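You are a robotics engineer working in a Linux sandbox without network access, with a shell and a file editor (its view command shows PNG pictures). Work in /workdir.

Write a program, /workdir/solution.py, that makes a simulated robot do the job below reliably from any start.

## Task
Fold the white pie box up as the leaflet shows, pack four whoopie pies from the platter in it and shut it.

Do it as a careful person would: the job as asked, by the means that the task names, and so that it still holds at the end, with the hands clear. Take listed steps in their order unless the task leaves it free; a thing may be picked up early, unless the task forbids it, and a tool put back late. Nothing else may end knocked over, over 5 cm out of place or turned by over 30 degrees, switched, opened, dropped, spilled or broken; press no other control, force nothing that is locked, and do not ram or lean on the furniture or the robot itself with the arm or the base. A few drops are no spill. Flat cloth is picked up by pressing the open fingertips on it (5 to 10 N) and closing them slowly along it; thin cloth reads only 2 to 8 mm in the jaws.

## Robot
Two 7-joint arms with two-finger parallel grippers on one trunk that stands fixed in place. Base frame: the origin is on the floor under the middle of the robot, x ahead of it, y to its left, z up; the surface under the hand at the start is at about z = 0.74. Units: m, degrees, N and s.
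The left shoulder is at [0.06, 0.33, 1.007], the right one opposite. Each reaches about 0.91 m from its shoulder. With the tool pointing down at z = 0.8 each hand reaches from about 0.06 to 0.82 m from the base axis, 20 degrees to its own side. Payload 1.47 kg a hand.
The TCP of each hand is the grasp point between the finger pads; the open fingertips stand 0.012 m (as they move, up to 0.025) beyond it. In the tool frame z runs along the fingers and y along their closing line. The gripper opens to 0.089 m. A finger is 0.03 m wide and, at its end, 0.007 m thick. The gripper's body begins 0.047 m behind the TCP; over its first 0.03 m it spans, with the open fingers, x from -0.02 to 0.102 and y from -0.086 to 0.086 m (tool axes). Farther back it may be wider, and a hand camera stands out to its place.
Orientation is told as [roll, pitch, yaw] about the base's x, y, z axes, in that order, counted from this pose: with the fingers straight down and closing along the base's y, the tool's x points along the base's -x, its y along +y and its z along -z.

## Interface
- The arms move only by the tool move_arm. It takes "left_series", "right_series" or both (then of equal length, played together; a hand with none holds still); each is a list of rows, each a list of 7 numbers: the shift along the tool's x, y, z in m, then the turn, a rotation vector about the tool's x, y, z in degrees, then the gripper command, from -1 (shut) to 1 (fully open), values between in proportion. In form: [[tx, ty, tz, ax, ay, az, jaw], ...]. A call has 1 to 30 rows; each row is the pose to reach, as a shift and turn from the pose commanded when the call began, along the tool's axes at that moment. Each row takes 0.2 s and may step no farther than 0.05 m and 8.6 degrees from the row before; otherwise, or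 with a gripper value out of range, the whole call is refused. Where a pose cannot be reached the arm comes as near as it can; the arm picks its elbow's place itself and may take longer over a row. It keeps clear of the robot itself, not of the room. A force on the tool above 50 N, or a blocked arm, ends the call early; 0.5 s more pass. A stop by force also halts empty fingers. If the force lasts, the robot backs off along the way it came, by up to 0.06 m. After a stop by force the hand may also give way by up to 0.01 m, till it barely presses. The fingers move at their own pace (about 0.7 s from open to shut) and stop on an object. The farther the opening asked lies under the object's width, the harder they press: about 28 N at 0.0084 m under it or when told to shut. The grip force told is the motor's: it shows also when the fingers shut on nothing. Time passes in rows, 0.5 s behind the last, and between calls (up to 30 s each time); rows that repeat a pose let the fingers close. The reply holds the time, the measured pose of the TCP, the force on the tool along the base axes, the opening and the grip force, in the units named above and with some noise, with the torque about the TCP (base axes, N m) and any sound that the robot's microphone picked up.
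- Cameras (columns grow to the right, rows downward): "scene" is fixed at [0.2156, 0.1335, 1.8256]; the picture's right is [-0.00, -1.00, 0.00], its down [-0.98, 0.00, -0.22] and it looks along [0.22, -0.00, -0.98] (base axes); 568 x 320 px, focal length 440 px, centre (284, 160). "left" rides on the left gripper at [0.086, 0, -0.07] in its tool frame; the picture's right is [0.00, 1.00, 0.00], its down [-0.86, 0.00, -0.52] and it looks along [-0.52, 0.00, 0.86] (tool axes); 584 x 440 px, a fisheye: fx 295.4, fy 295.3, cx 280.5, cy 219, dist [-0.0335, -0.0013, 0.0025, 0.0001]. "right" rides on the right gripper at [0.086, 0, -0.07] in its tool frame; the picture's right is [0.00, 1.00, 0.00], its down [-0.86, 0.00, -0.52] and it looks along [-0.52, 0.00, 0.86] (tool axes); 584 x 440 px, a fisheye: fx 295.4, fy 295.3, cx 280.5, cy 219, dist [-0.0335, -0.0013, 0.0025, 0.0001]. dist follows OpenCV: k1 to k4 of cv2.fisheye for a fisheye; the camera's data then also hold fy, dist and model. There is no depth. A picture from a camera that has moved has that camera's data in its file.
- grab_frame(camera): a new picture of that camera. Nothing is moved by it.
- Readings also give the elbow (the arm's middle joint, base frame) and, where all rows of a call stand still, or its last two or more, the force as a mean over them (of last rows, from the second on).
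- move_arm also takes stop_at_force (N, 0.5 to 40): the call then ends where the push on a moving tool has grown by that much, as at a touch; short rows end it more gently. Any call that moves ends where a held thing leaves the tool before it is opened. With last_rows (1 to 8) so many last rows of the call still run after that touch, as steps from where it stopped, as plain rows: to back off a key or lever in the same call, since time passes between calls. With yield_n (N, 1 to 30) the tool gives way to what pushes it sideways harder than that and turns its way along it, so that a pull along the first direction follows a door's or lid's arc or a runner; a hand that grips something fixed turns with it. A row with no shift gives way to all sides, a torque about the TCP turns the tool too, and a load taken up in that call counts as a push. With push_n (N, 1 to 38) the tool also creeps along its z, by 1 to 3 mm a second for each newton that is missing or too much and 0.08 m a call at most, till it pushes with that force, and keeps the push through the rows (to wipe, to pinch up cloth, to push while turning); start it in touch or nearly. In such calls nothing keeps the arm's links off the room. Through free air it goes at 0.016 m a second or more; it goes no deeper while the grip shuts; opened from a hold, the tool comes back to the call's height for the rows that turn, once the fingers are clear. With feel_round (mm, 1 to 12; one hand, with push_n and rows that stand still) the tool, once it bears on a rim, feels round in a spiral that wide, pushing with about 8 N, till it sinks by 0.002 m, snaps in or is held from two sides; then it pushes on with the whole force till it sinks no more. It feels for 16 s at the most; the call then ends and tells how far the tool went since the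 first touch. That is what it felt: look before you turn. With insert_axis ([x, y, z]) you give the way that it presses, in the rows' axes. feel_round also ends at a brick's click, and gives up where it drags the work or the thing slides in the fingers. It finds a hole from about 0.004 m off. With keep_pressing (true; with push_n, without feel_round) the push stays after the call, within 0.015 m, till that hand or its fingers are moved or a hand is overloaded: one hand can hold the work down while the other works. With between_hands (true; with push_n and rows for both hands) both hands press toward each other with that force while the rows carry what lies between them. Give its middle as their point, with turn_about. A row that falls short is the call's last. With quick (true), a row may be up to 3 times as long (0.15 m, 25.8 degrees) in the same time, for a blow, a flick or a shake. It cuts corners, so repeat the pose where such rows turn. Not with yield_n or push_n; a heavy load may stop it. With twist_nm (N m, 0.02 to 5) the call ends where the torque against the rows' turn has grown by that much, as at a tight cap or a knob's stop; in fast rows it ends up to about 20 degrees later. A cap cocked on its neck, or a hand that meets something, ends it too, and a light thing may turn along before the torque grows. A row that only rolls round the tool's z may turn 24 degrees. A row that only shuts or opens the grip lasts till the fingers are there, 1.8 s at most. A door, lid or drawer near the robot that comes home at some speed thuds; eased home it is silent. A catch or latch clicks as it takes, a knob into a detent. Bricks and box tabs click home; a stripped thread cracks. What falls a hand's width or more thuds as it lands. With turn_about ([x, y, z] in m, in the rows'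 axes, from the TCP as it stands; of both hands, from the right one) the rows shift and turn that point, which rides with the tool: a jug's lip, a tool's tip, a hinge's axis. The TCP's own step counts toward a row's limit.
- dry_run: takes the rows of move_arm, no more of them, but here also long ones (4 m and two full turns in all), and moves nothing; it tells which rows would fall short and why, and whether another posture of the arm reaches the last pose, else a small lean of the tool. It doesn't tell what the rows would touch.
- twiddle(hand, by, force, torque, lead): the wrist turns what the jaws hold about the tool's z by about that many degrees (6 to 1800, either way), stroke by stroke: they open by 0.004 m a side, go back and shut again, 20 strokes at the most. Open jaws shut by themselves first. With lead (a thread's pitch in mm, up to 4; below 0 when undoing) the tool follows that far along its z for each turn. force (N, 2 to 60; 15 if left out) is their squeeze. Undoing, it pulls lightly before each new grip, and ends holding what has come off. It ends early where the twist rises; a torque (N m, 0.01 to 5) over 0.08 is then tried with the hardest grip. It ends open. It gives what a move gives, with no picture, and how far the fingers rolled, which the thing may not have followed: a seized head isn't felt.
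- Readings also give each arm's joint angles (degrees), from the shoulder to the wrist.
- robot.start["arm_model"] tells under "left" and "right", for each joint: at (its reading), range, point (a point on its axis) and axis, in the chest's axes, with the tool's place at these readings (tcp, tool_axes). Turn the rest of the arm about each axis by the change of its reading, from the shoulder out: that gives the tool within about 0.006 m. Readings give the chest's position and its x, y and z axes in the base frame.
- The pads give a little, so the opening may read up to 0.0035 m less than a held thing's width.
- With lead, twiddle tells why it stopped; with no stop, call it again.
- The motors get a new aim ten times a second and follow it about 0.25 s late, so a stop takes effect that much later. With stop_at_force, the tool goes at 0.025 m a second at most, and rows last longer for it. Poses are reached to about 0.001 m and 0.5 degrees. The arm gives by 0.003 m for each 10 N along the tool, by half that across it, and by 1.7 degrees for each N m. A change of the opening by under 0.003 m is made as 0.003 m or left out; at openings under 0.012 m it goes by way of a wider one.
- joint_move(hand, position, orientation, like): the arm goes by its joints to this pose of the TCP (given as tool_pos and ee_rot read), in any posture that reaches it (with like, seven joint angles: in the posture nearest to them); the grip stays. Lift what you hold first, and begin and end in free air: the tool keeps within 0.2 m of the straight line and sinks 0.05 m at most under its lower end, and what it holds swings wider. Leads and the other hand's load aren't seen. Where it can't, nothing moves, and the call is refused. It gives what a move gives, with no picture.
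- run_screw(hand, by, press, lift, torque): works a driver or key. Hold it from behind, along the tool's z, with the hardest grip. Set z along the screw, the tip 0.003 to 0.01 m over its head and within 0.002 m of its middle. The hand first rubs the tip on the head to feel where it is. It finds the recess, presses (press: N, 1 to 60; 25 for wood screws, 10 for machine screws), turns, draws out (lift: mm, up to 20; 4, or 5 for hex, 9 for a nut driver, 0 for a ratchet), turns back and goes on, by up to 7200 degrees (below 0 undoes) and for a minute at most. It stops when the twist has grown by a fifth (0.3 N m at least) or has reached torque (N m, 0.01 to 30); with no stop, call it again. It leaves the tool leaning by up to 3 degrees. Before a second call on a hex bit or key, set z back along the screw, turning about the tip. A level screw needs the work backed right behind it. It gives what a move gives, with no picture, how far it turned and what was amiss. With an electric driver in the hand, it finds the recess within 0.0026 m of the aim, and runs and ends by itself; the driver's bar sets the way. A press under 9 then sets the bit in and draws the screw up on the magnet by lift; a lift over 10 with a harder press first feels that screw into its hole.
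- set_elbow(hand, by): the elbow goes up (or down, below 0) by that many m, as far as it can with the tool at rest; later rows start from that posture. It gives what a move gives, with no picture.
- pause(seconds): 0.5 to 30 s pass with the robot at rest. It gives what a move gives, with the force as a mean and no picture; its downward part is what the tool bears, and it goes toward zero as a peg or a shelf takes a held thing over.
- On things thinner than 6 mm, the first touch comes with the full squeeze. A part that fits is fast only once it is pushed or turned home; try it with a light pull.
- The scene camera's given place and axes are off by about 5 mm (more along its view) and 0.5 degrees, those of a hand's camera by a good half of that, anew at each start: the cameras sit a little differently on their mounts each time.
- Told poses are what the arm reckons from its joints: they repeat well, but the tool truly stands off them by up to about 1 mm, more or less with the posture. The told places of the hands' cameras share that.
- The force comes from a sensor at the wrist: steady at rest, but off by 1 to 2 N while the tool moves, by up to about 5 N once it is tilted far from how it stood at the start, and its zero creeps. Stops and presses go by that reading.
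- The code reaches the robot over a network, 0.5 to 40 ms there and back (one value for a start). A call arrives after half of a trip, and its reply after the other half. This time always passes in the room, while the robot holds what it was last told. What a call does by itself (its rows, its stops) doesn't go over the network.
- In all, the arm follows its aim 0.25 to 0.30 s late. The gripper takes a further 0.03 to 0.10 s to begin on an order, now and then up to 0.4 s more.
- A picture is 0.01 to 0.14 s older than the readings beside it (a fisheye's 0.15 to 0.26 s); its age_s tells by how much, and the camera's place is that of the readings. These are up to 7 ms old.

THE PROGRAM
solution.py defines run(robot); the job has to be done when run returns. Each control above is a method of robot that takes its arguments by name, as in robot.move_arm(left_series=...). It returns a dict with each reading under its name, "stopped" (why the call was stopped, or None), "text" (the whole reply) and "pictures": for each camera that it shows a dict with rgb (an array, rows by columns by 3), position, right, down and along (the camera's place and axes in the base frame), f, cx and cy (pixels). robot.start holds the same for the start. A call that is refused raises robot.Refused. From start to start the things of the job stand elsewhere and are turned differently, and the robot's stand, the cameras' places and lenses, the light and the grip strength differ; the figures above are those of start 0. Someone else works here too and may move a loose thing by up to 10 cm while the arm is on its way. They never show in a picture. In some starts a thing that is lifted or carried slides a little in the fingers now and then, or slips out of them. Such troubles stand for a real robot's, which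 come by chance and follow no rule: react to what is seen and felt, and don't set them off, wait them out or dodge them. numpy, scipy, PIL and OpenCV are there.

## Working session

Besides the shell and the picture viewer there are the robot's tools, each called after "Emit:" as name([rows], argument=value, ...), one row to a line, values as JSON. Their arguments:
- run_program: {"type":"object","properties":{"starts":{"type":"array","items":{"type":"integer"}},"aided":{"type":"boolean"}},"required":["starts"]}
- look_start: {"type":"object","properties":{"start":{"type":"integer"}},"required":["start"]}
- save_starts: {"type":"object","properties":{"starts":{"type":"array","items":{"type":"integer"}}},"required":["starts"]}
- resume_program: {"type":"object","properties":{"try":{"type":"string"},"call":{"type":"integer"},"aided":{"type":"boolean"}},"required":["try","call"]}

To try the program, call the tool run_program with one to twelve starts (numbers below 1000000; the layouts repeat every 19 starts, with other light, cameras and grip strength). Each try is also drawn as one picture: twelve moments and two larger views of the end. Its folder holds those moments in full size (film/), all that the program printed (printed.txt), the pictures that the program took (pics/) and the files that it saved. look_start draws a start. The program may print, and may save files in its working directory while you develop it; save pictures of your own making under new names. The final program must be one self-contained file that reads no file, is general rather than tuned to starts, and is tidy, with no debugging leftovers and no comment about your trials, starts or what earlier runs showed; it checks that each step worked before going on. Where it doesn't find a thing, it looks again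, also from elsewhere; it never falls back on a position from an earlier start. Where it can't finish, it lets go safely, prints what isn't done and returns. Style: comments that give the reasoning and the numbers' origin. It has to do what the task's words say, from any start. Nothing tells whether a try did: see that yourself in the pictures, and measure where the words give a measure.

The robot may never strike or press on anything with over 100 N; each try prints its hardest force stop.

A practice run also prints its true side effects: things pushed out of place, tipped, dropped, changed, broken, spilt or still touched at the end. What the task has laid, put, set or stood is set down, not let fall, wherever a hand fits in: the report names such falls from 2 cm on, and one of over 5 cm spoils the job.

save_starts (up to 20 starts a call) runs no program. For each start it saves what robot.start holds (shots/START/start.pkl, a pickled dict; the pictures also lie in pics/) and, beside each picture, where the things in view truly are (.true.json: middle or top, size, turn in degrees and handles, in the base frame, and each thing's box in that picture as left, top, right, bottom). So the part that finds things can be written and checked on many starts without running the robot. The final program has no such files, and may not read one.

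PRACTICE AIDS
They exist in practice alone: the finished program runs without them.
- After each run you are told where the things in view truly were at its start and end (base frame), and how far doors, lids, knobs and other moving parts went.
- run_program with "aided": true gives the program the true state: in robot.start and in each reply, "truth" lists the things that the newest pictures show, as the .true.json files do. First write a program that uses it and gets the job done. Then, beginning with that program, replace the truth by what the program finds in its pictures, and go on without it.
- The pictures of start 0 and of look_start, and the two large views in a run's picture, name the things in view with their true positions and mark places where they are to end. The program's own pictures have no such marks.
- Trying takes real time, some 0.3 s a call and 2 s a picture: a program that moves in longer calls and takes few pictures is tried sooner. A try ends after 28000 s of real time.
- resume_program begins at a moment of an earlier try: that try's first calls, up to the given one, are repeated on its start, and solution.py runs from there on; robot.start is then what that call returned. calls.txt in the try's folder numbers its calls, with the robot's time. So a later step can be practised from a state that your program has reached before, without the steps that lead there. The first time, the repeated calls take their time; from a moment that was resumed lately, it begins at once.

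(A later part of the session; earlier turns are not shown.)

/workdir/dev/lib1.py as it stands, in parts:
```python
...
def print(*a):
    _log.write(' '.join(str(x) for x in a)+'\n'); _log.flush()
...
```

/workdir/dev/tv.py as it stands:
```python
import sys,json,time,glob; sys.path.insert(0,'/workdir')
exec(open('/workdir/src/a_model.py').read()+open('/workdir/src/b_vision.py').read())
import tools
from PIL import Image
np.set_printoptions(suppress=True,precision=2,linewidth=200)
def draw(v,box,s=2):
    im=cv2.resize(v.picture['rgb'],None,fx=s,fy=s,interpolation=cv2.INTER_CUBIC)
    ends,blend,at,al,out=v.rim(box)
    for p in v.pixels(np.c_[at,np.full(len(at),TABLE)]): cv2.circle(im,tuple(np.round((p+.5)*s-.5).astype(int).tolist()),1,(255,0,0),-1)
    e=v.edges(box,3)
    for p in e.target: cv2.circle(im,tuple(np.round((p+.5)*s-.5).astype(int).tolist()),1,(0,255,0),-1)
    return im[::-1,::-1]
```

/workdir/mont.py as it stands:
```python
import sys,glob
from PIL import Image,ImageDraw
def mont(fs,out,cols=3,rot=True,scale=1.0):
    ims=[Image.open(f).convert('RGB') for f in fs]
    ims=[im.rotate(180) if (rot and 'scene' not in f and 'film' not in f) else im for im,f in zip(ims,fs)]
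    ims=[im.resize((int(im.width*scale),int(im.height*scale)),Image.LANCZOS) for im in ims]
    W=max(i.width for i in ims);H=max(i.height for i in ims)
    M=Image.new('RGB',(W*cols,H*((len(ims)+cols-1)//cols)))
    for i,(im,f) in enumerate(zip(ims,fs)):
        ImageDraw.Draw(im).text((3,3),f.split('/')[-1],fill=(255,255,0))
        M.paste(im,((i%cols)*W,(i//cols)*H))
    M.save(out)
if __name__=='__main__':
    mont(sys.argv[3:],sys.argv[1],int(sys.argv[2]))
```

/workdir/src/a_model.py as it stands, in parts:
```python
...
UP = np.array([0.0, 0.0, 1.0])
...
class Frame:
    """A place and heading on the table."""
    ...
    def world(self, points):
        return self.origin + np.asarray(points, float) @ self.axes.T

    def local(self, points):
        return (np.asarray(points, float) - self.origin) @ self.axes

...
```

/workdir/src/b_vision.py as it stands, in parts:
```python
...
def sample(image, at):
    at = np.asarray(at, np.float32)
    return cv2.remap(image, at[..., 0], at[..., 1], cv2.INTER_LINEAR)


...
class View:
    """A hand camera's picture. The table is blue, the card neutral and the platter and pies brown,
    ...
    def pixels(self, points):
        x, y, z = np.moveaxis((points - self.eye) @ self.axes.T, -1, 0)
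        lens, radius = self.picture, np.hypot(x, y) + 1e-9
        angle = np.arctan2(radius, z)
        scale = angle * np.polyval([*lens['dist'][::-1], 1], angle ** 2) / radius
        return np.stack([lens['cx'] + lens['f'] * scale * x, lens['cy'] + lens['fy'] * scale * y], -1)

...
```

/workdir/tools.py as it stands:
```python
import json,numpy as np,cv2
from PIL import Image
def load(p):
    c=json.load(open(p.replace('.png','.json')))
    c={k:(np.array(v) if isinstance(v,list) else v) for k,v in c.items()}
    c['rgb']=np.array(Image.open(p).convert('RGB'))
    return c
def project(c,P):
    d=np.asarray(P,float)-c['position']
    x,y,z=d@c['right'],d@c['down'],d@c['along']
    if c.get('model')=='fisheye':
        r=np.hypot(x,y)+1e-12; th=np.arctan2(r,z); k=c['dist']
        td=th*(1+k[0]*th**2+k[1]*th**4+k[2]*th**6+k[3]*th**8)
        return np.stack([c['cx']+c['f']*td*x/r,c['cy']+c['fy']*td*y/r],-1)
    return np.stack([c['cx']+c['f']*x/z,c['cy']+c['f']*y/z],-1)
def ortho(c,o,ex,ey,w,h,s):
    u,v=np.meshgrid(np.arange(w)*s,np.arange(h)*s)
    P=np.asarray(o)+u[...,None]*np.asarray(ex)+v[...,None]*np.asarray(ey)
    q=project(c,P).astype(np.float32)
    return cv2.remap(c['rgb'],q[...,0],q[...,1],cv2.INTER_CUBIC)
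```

View /tmp/v/a.png

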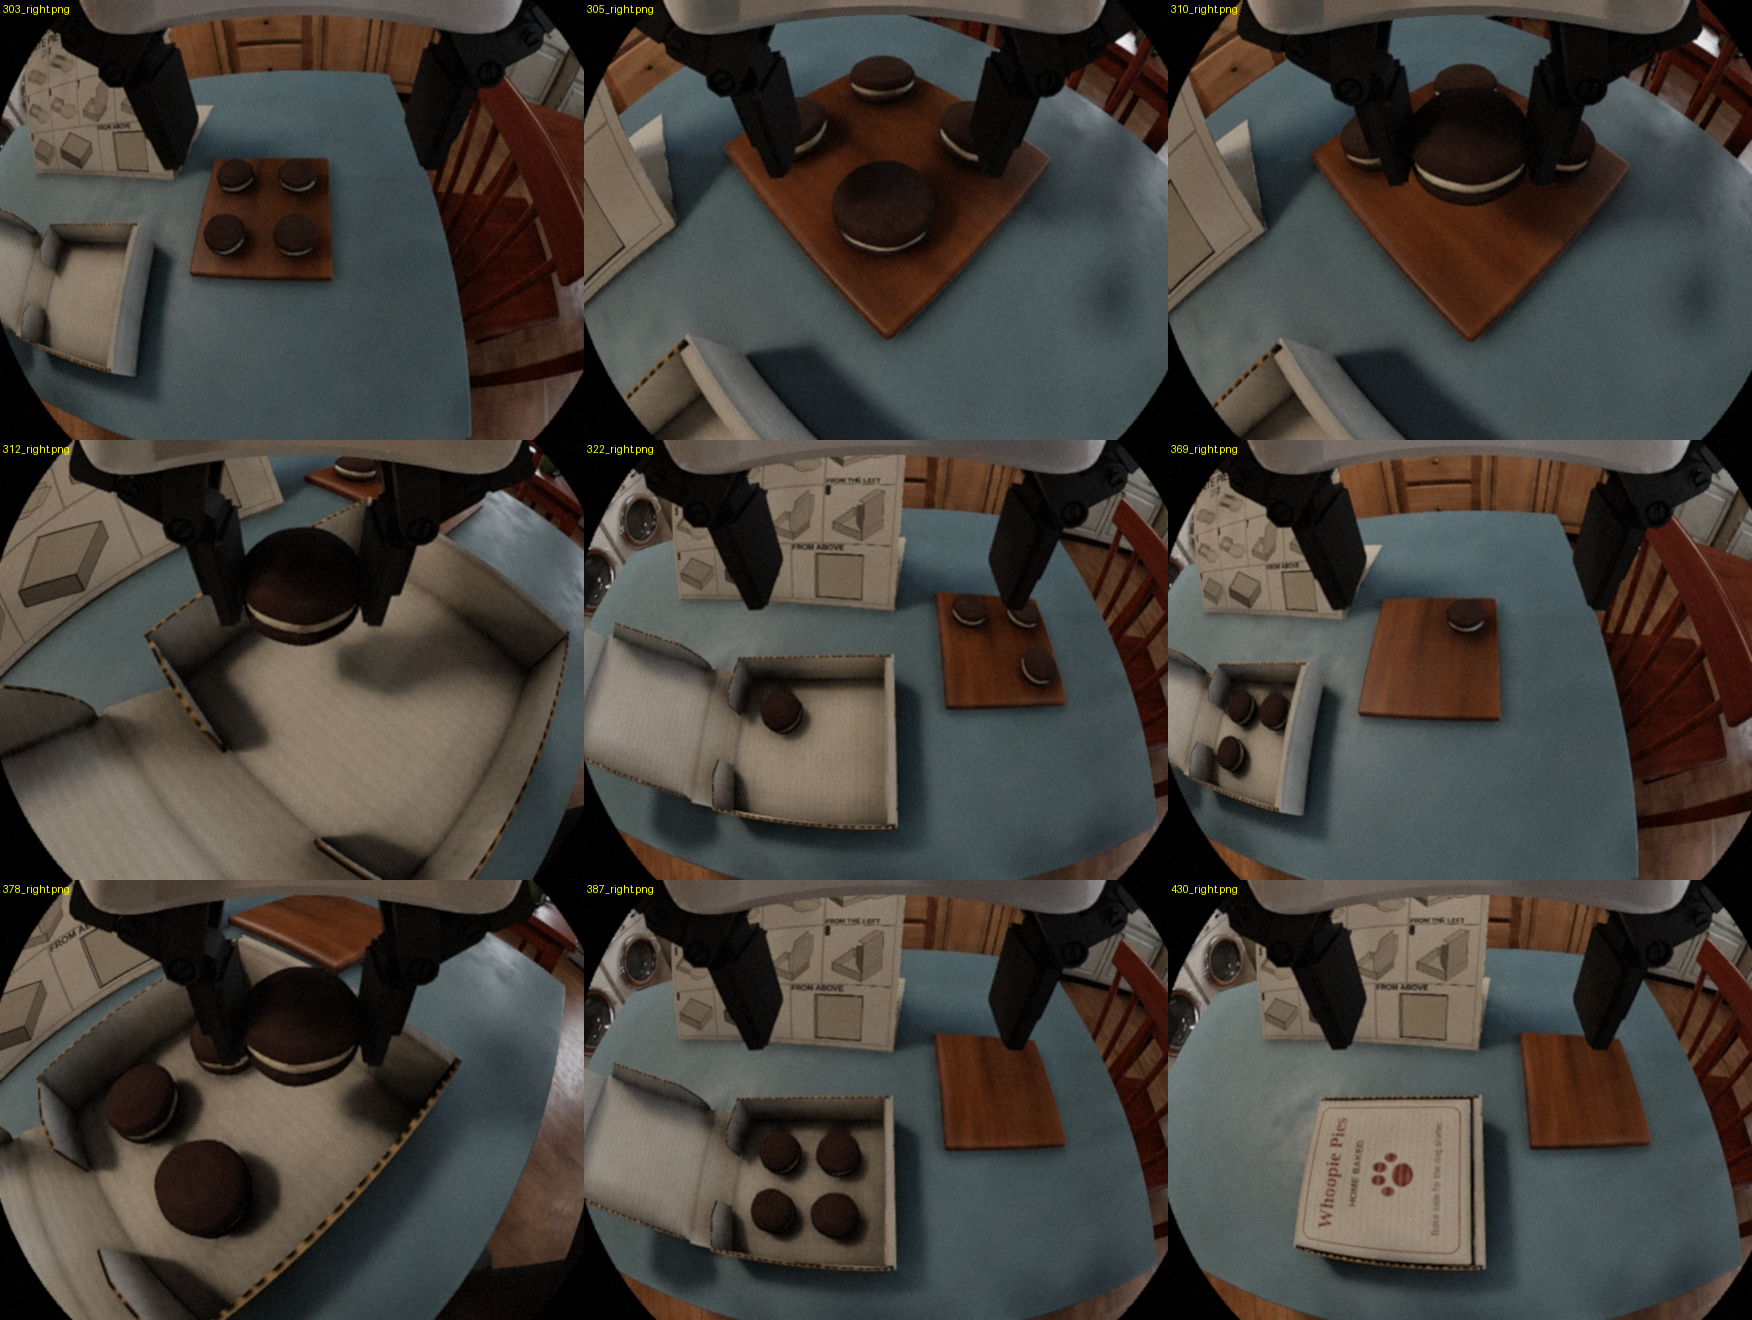

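```bash
cd /workdir && ls shots/3 shots/3/pics && python3 - <<'E'
import json
t=json.load(open('shots/3/pics/000_right.true.json'))
print(type(t), list(t.keys()) if isinstance(t,dict) else '')
for x in (t['things'] if isinstance(t,dict) else t):
    if 'pie box' not in x['name']: print(x)
E
python3 mont.py /tmp/v/a.png 4 $(for i in 0 1 2 3 4 5 6 7 8 9 10 11 12 13 14 15; do echo shots/$i/pics/000_right.png; done)
```

```text
shots/3:
pics
start.pkl

shots/3/pics:
000_left.json
000_left.png
000_left.true.json
000_right.json
000_right.png
000_right.true.json
000_scene.json
000_scene.png
000_scene.true.json
<class 'dict'> ['time_s', 'things']
{'name': 'whoopie pie', 'centre': [0.467, -0.285, 0.766], 'size': [0.054, 0.054, 0.028], 'yaw': 63.0, 'tilt': 0, 'foot_top_z': [0.752, 0.78], 'box': [321, 156, 361, 196]}
{'name': 'whoopie pie', 'centre': [0.345, -0.255, 0.766], 'size': [0.054, 0.054, 0.028], 'yaw': -77.0, 'tilt': 0, 'foot_top_z': [0.752, 0.78], 'box': [348, 67, 393, 111]}
{'name': 'whoopie pie', 'centre': [0.417, -0.208, 0.766], 'size': [0.054, 0.054, 0.028], 'yaw': -147.0, 'tilt': 0, 'foot_top_z': [0.752, 0.78], 'box': [378, 123, 419, 166]}
{'name': 'whoopie pie', 'centre': [0.396, -0.332, 0.766], 'size': [0.054, 0.054, 0.028], 'yaw': -7.0, 'tilt': 0, 'foot_top_z': [0.752, 0.78], 'box': [287, 103, 330, 145]}
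{'name': 'leaflet', 'centre': [0.768, 0.185, 0.873], 'size': [0.42, 0.193, 0.265], 'yaw': -95.0, 'tilt': 0, 'foot_top_z': [0.74, 1.005], 'box': [407, 247, 595, 436]}
{'name': 'platter', 'centre': [0.406, -0.27, 0.746], 'size': [0.175, 0.19, 0.012], 'yaw': -147.0, 'tilt': 0, 'foot_top_z': [0.74, 0.752], 'box': [258, 36, 435, 212]}
```

View /tmp/v/a.png

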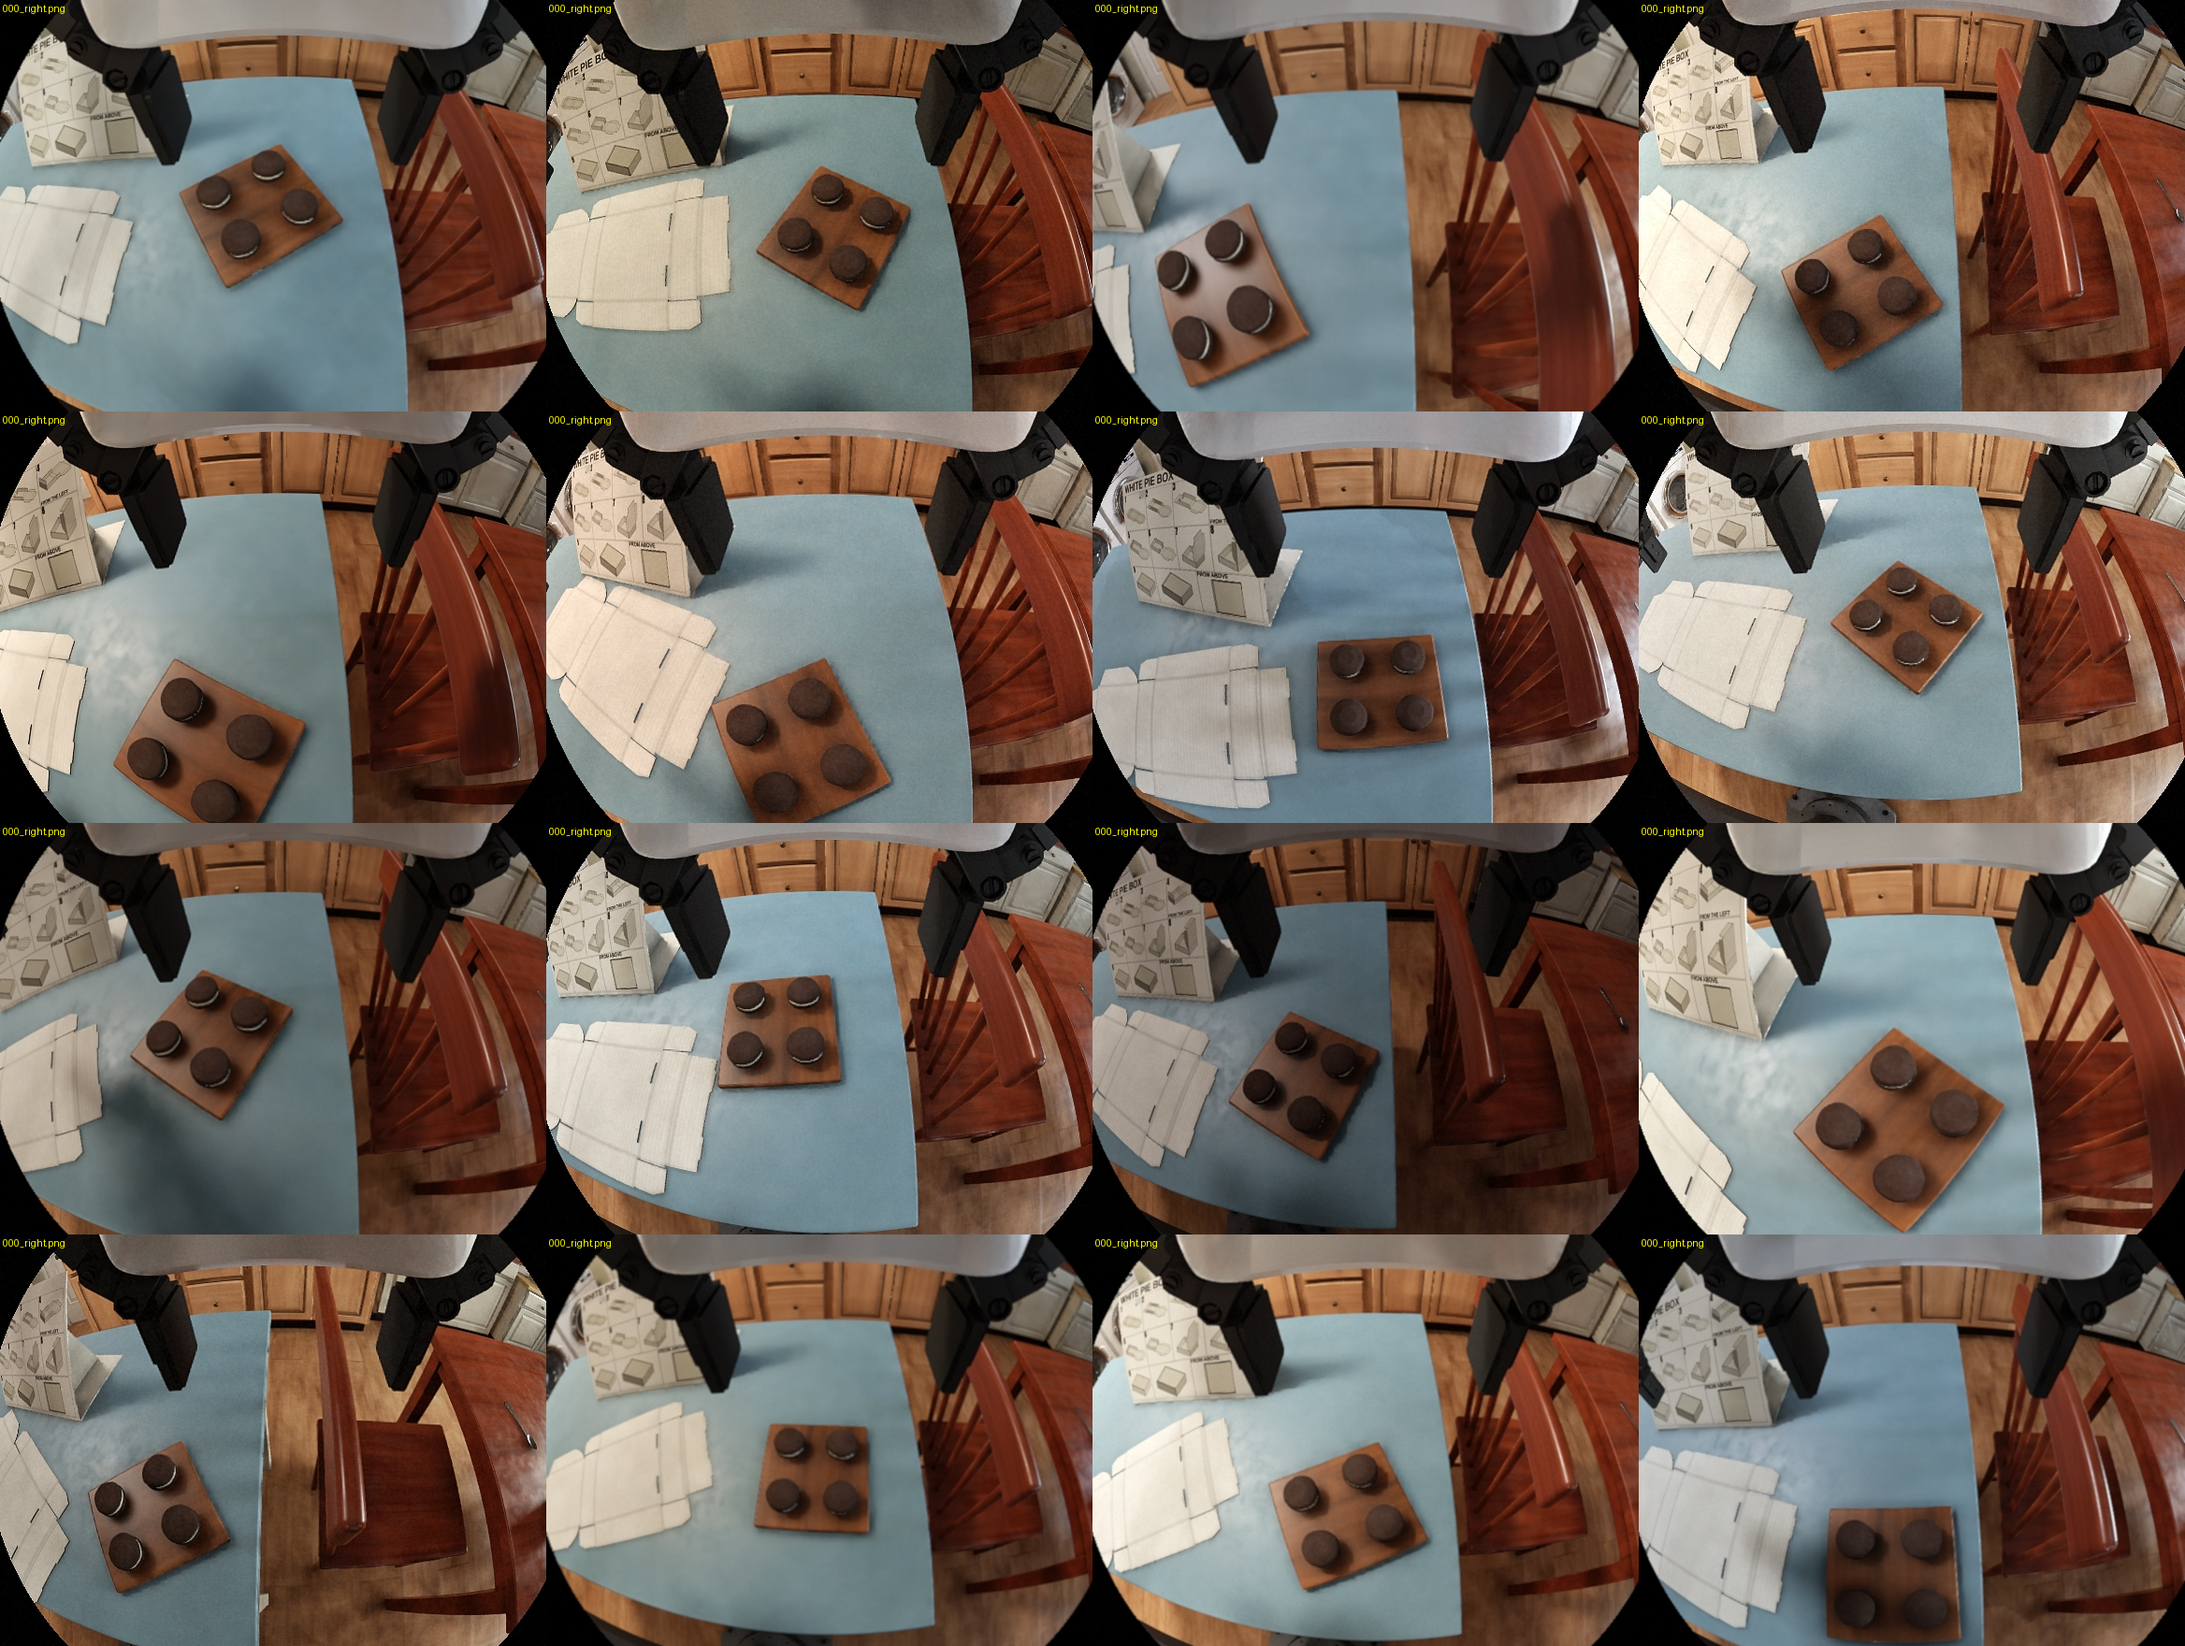

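```bash
cd /workdir && cat > /tmp/v/p1.py <<'E'
exec(open('/workdir/dev/tv.py').read())
tiles=[]
for i in range(19):
    p=f'shots/{i}/pics/000_right.png'; c=tools.load(p); T=json.load(open(p.replace('.png','.true.json')))['things']
    v=View(R,c,np.zeros(6)); pies=[np.array(x['centre'])*1000 for x in T if x['name']=='whoopie pie']; pl=[x for x in T if x['name']=='platter'][0]
    a=np.radians(np.arange(0,360,10)); ring=np.c_[np.cos(a),np.sin(a),0*a]
    top=np.median([sample(v.rgb,v.pixels(P+12*UP+ring*10)[None])[0].mean(0) for P in pies],0)
    out=np.vstack([sample(v.rgb,v.pixels(P+ring*34)[None])[0] for P in pies]); out=out[out[:,0]>0]; o=np.argsort(out[:,0])
    bl=lambda x:(x[2]-x[0])/(x[2]+x[0]+10)
    lo=out[o[:10]].mean(0); hi=out[o[len(o)//2:]].mean(0)
    print(i,'dark %.0f'%v.dark,'pie',top.round(),'%.2f'%bl(top),'shadow',lo.round(),'%.2f'%bl(lo),'platter',hi.round(),'%.2f'%bl(hi),'table %.2f contrast %.2f'%((1-v.table_ratio)/(1+v.table_ratio),v.contrast))
E
python3 /tmp/v/p1.py; python3 - <<'E'
from PIL import Image
a=Image.open('/workdir/runs/035_start17/pics/305_right.png').rotate(180).crop((200,40,400,290)).resize((800,1000),Image.LANCZOS)
b=Image.open('/workdir/runs/035_start17/pics/312_right.png').rotate(180).crop((200,40,400,290)).resize((800,1000),Image.LANCZOS)
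m=Image.new('RGB',(1600,1000)); m.paste(a,(0,0)); m.paste(b,(800,0)); m=m.point(lambda x:min(255,int(255*(x/150)**0.7))); m.save('/tmp/v/a.png')
E
```

```text
0 dark 43 pie [66. 49. 41.] -0.22 shadow [46. 27. 16.] -0.40 platter [113.  87.  70.] -0.22 table 0.09 contrast 0.13
1 dark 45 pie [66. 45. 34.] -0.29 shadow [30. 14.  7.] -0.50 platter [118.  78.  52.] -0.37 table 0.03 contrast 0.12
2 dark 35 pie [67. 49. 42.] -0.21 shadow [31. 18. 12.] -0.35 platter [158. 138. 129.] -0.10 table 0.09 contrast 0.15
3 dark 51 pie [66. 46. 37.] -0.25 shadow [36. 19. 11.] -0.43 platter [138.  94.  68.] -0.32 table 0.02 contrast 0.07
4 dark 47 pie [64. 42. 33.] -0.29 shadow [33. 15.  7.] -0.51 platter [135.  92.  68.] -0.32 table 0.02 contrast 0.11
5 dark 50 pie [70. 47. 37.] -0.28 shadow [47. 23. 13.] -0.48 platter [127.  79.  53.] -0.39 table 0.04 contrast 0.14
6 dark 37 pie [52. 37. 32.] -0.21 shadow [32. 16. 10.] -0.43 platter [90. 57. 41.] -0.35 table 0.10 contrast 0.14Traceback (most recent call last):
  File "/tmp/v/p1.py", line 5, in <module>
    v=View(R,c,np.zeros(6)); pies=[np.array(x['centre'])*1000 for x in T if x['name']=='whoopie pie']; pl=[x for x in T if x['name']=='platter'][0]
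                                                                                                          ~~~~~~~~~~~~~~~~~~~~~~~~~~~~~~~~~~~~~~^^^
IndexError: list index out of range
```

View /tmp/v/a.png

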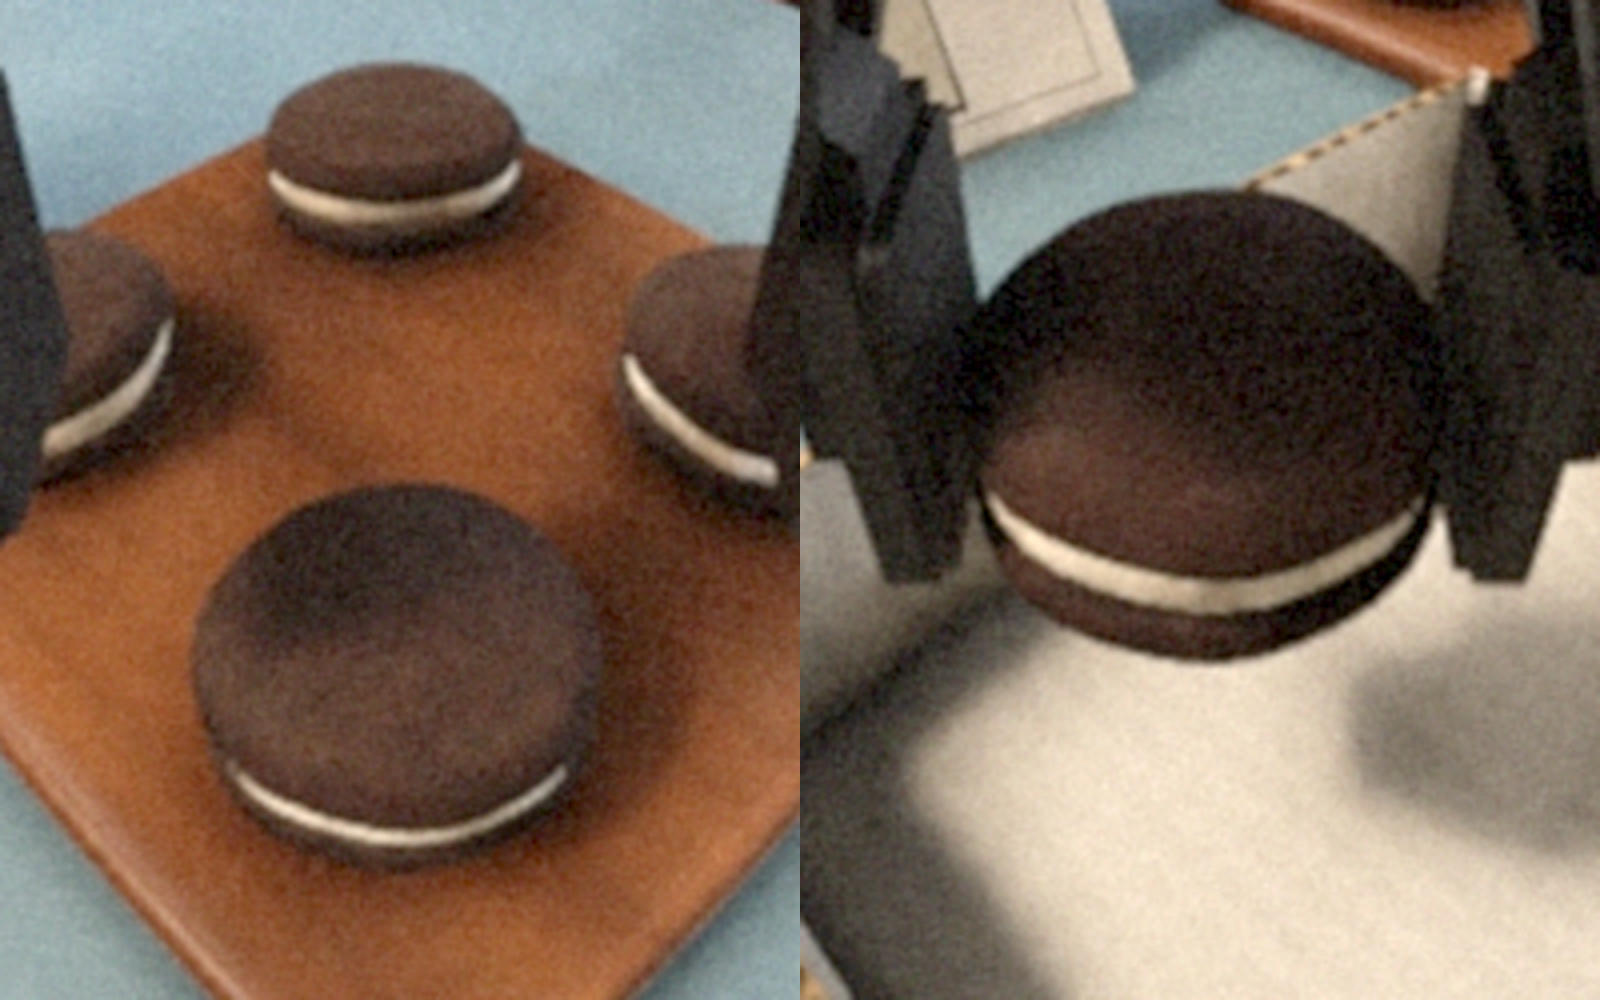

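```bash
cd /workdir && cat > /tmp/v/p2.py <<'E'
exec(open('/workdir/dev/tv.py').read())
for i in range(19):
    T=[]
    for cam in ('right','left','scene'):
        for x in json.load(open(f'shots/{i}/pics/000_{cam}.true.json'))['things']:
            if not any(y['name']==x['name'] and y['centre']==x['centre'] for y in T): T.append(x)
    pies=[np.array(x['centre'])*1000 for x in T if x['name']=='whoopie pie']
    lf=[x for x in T if x['name']=='leaflet'][0]; F=Frame(*np.array(lf['centre'][:2])*1000,lf['yaw'])
    pts=np.array([(a,s*96*(1-h/265),h) for a in np.linspace(-210,210,43) for h in np.linspace(0,265,28) for s in (-1,1)]); W=F.world(pts)
    out=[]
    for yaw in (-90,-45,0):
        best=1e9
        for P in pies:
            G=Frame(P[0],P[1],yaw); q=G.local(W)
            for lo,hi in (((-102,-86,84),(20,86,260)),((-15,-66,17),(15,66,84))):
                d=np.linalg.norm(np.maximum(0,np.maximum(np.array(lo)-q,q-np.array(hi))),axis=1).min(); best=min(best,d)
        out.append(round(best))
    print(i,len(pies),'clear',out,'leaflet',np.array(lf['centre'][:2])*1000,lf['yaw'],'reach',round(max(np.linalg.norm(P[:2]-(60,-330)) for P in pies)),'nearest',round(min(np.linalg.norm(P[:2]-(60,-330)) for P in pies)), 'pies x %d..%d y %d..%d'%(min(P[0] for P in pies),max(P[0] for P in pies),min(P[1] for P in pies),max(P[1] for P in pies)))
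E
python3 /tmp/v/p2.py
```

```text
Traceback (most recent call last):
  File "/tmp/v/p2.py", line 6, in <module>
    if not any(y['name']==x['name'] and y['centre']==x['centre'] for y in T): T.append(x)
           ~~~^^^^^^^^^^^^^^^^^^^^^^^^^^^^^^^^^^^^^^^^^^^^^^^^^^^^^^^^^^^^^^
  File "/tmp/v/p2.py", line 6, in <genexpr>
    if not any(y['name']==x['name'] and y['centre']==x['centre'] for y in T): T.append(x)
                                        ~^^^^^^^^^^
KeyError: 'centre'
```

```bash
cd /workdir && sed -i "s/            if not any(y\['name'\]/            if 'centre' in x and not any(y['name']/" /tmp/v/p2.py && python3 /tmp/v/p2.py
```

```text
0 4 clear [40, 84, 97] leaflet [745. 223.] -92.0 reach 558 nearest 453 pies x 476..598 y -229..-105Traceback (most recent call last):
  File "/tmp/v/p2.py", line 8, in <module>
    lf=[x for x in T if x['name']=='leaflet'][0]; F=Frame(*np.array(lf['centre'][:2])*1000,lf['yaw'])
       ~~~~~~~~~~~~~~~~~~~~~~~~~~~~~~~~~~~~~~^^^
IndexError: list index out of range
```

```bash
cd /workdir && python3 - <<'E'
import json
for i in range(19):
    print(i,[[x['name'][:7] for x in json.load(open(f'shots/{i}/pics/000_{cam}.true.json'))['things'] if 'pie box' not in x['name'] and 'whoop' not in x['name']] for cam in ('right','left','scene')])
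E
sed -i "s/    lf=\[x for x in T if x\['name'\]=='leaflet'\]\[0\];/    if not any(x['name']=='leaflet' for x in T): continue\n    lf=[x for x in T if x['name']=='leaflet'][0];/" /tmp/v/p2.py; python3 /tmp/v/p2.py
```

```text
0 [['platter', 'leaflet'], ['platter', 'leaflet'], ['platter', 'leaflet']]
1 [['platter'], ['platter'], ['platter']]
2 [['platter', 'leaflet'], ['platter', 'leaflet'], ['platter', 'leaflet']]
3 [['leaflet', 'platter'], ['leaflet', 'platter'], ['leaflet', 'platter']]
4 [['platter'], ['platter'], ['platter']]
5 [['platter'], ['platter'], ['platter']]
6 [['platter'], ['platter'], ['platter']]
7 [[], [], []]
8 [['leaflet', 'platter'], ['leaflet', 'platter'], ['leaflet', 'platter']]
9 [['platter'], ['platter'], ['platter']]
10 [['platter'], ['platter'], ['platter']]
11 [['platter'], ['platter'], ['platter']]
12 [['platter'], ['platter'], ['platter']]
13 [['platter'], ['platter'], ['platter']]
14 [['platter'], ['platter'], ['platter']]
15 [['leaflet', 'platter'], ['leaflet', 'platter'], ['leaflet', 'platter']]
16 [['platter'], ['platter'], ['platter']]
17 [['platter'], ['platter'], ['platter']]
18 [['platter', 'leaflet'], ['platter', 'leaflet'], ['platter', 'leaflet']]
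0 4 clear [40, 84, 97] leaflet [745. 223.] -92.0 reach 558 nearest 453 pies x 476..598 y -229..-105
2 4 clear [15, 58, 69] leaflet [687. 251.] -88.0 reach 553 nearest 449 pies x 460..583 y -198..-77
3 4 clear [193, 232, 256] leaflet [768. 185.] -95.0 reach 409 nearest 295 pies x 345..467 y -332..-208
8 4 clear [134, 167, 179] leaflet [763. 341.] -74.0 reach 599 nearest 475 pies x 494..616 y -182..-62
15 4 clear [162, 205, 223] leaflet [696. 299.] -90.0 reach 410 nearest 288 pies x 309..405 y -192..-102
18 4 clear [158, 193, 218] leaflet [734. 229.] -75.0 reach 458 nearest 371 pies x 362..482 y -194..-72
```

```bash
cd /workdir && cat > /tmp/v/p3.py <<'E'
exec(open('/workdir/dev/tv.py').read())
tiles=[]
for i in (1,4,5,6,7,9,10,11,12,13,14,16,17,2,0):
    c=tools.load(f'shots/{i}/pics/000_right.png'); T=json.load(open(f'shots/{i}/pics/000_right.true.json'))['things']
    pies=[np.array(x['centre'])*1000 for x in T if x['name']=='whoopie pie']
    im=tools.ortho(c,(0.85,0.15,0.74),(0,-1,0),(-1,0,0),450,500,0.001).copy()
    px=lambda P:(int(150-P[1]),int(850-P[0]))
    for P in pies:
        G=Frame(P[0],P[1],-45)
        cv2.polylines(im,[np.array([px(G.world((a,b,0))) for a,b in ((20,80),(-22,80),(-22,25),(-102,25),(-102,-25),(-22,-25),(-22,-80),(20,-80))])],True,(255,255,0),1)
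    cv2.putText(im,str(i),(5,20),0,0.7,(255,0,0),2); tiles.append(im)
Image.fromarray(np.vstack([np.hstack(tiles[k:k+5]) for k in (0,5,10)])).save('/tmp/v/a.png')
E
python3 /tmp/v/p3.py
```

```text
(no output)
```

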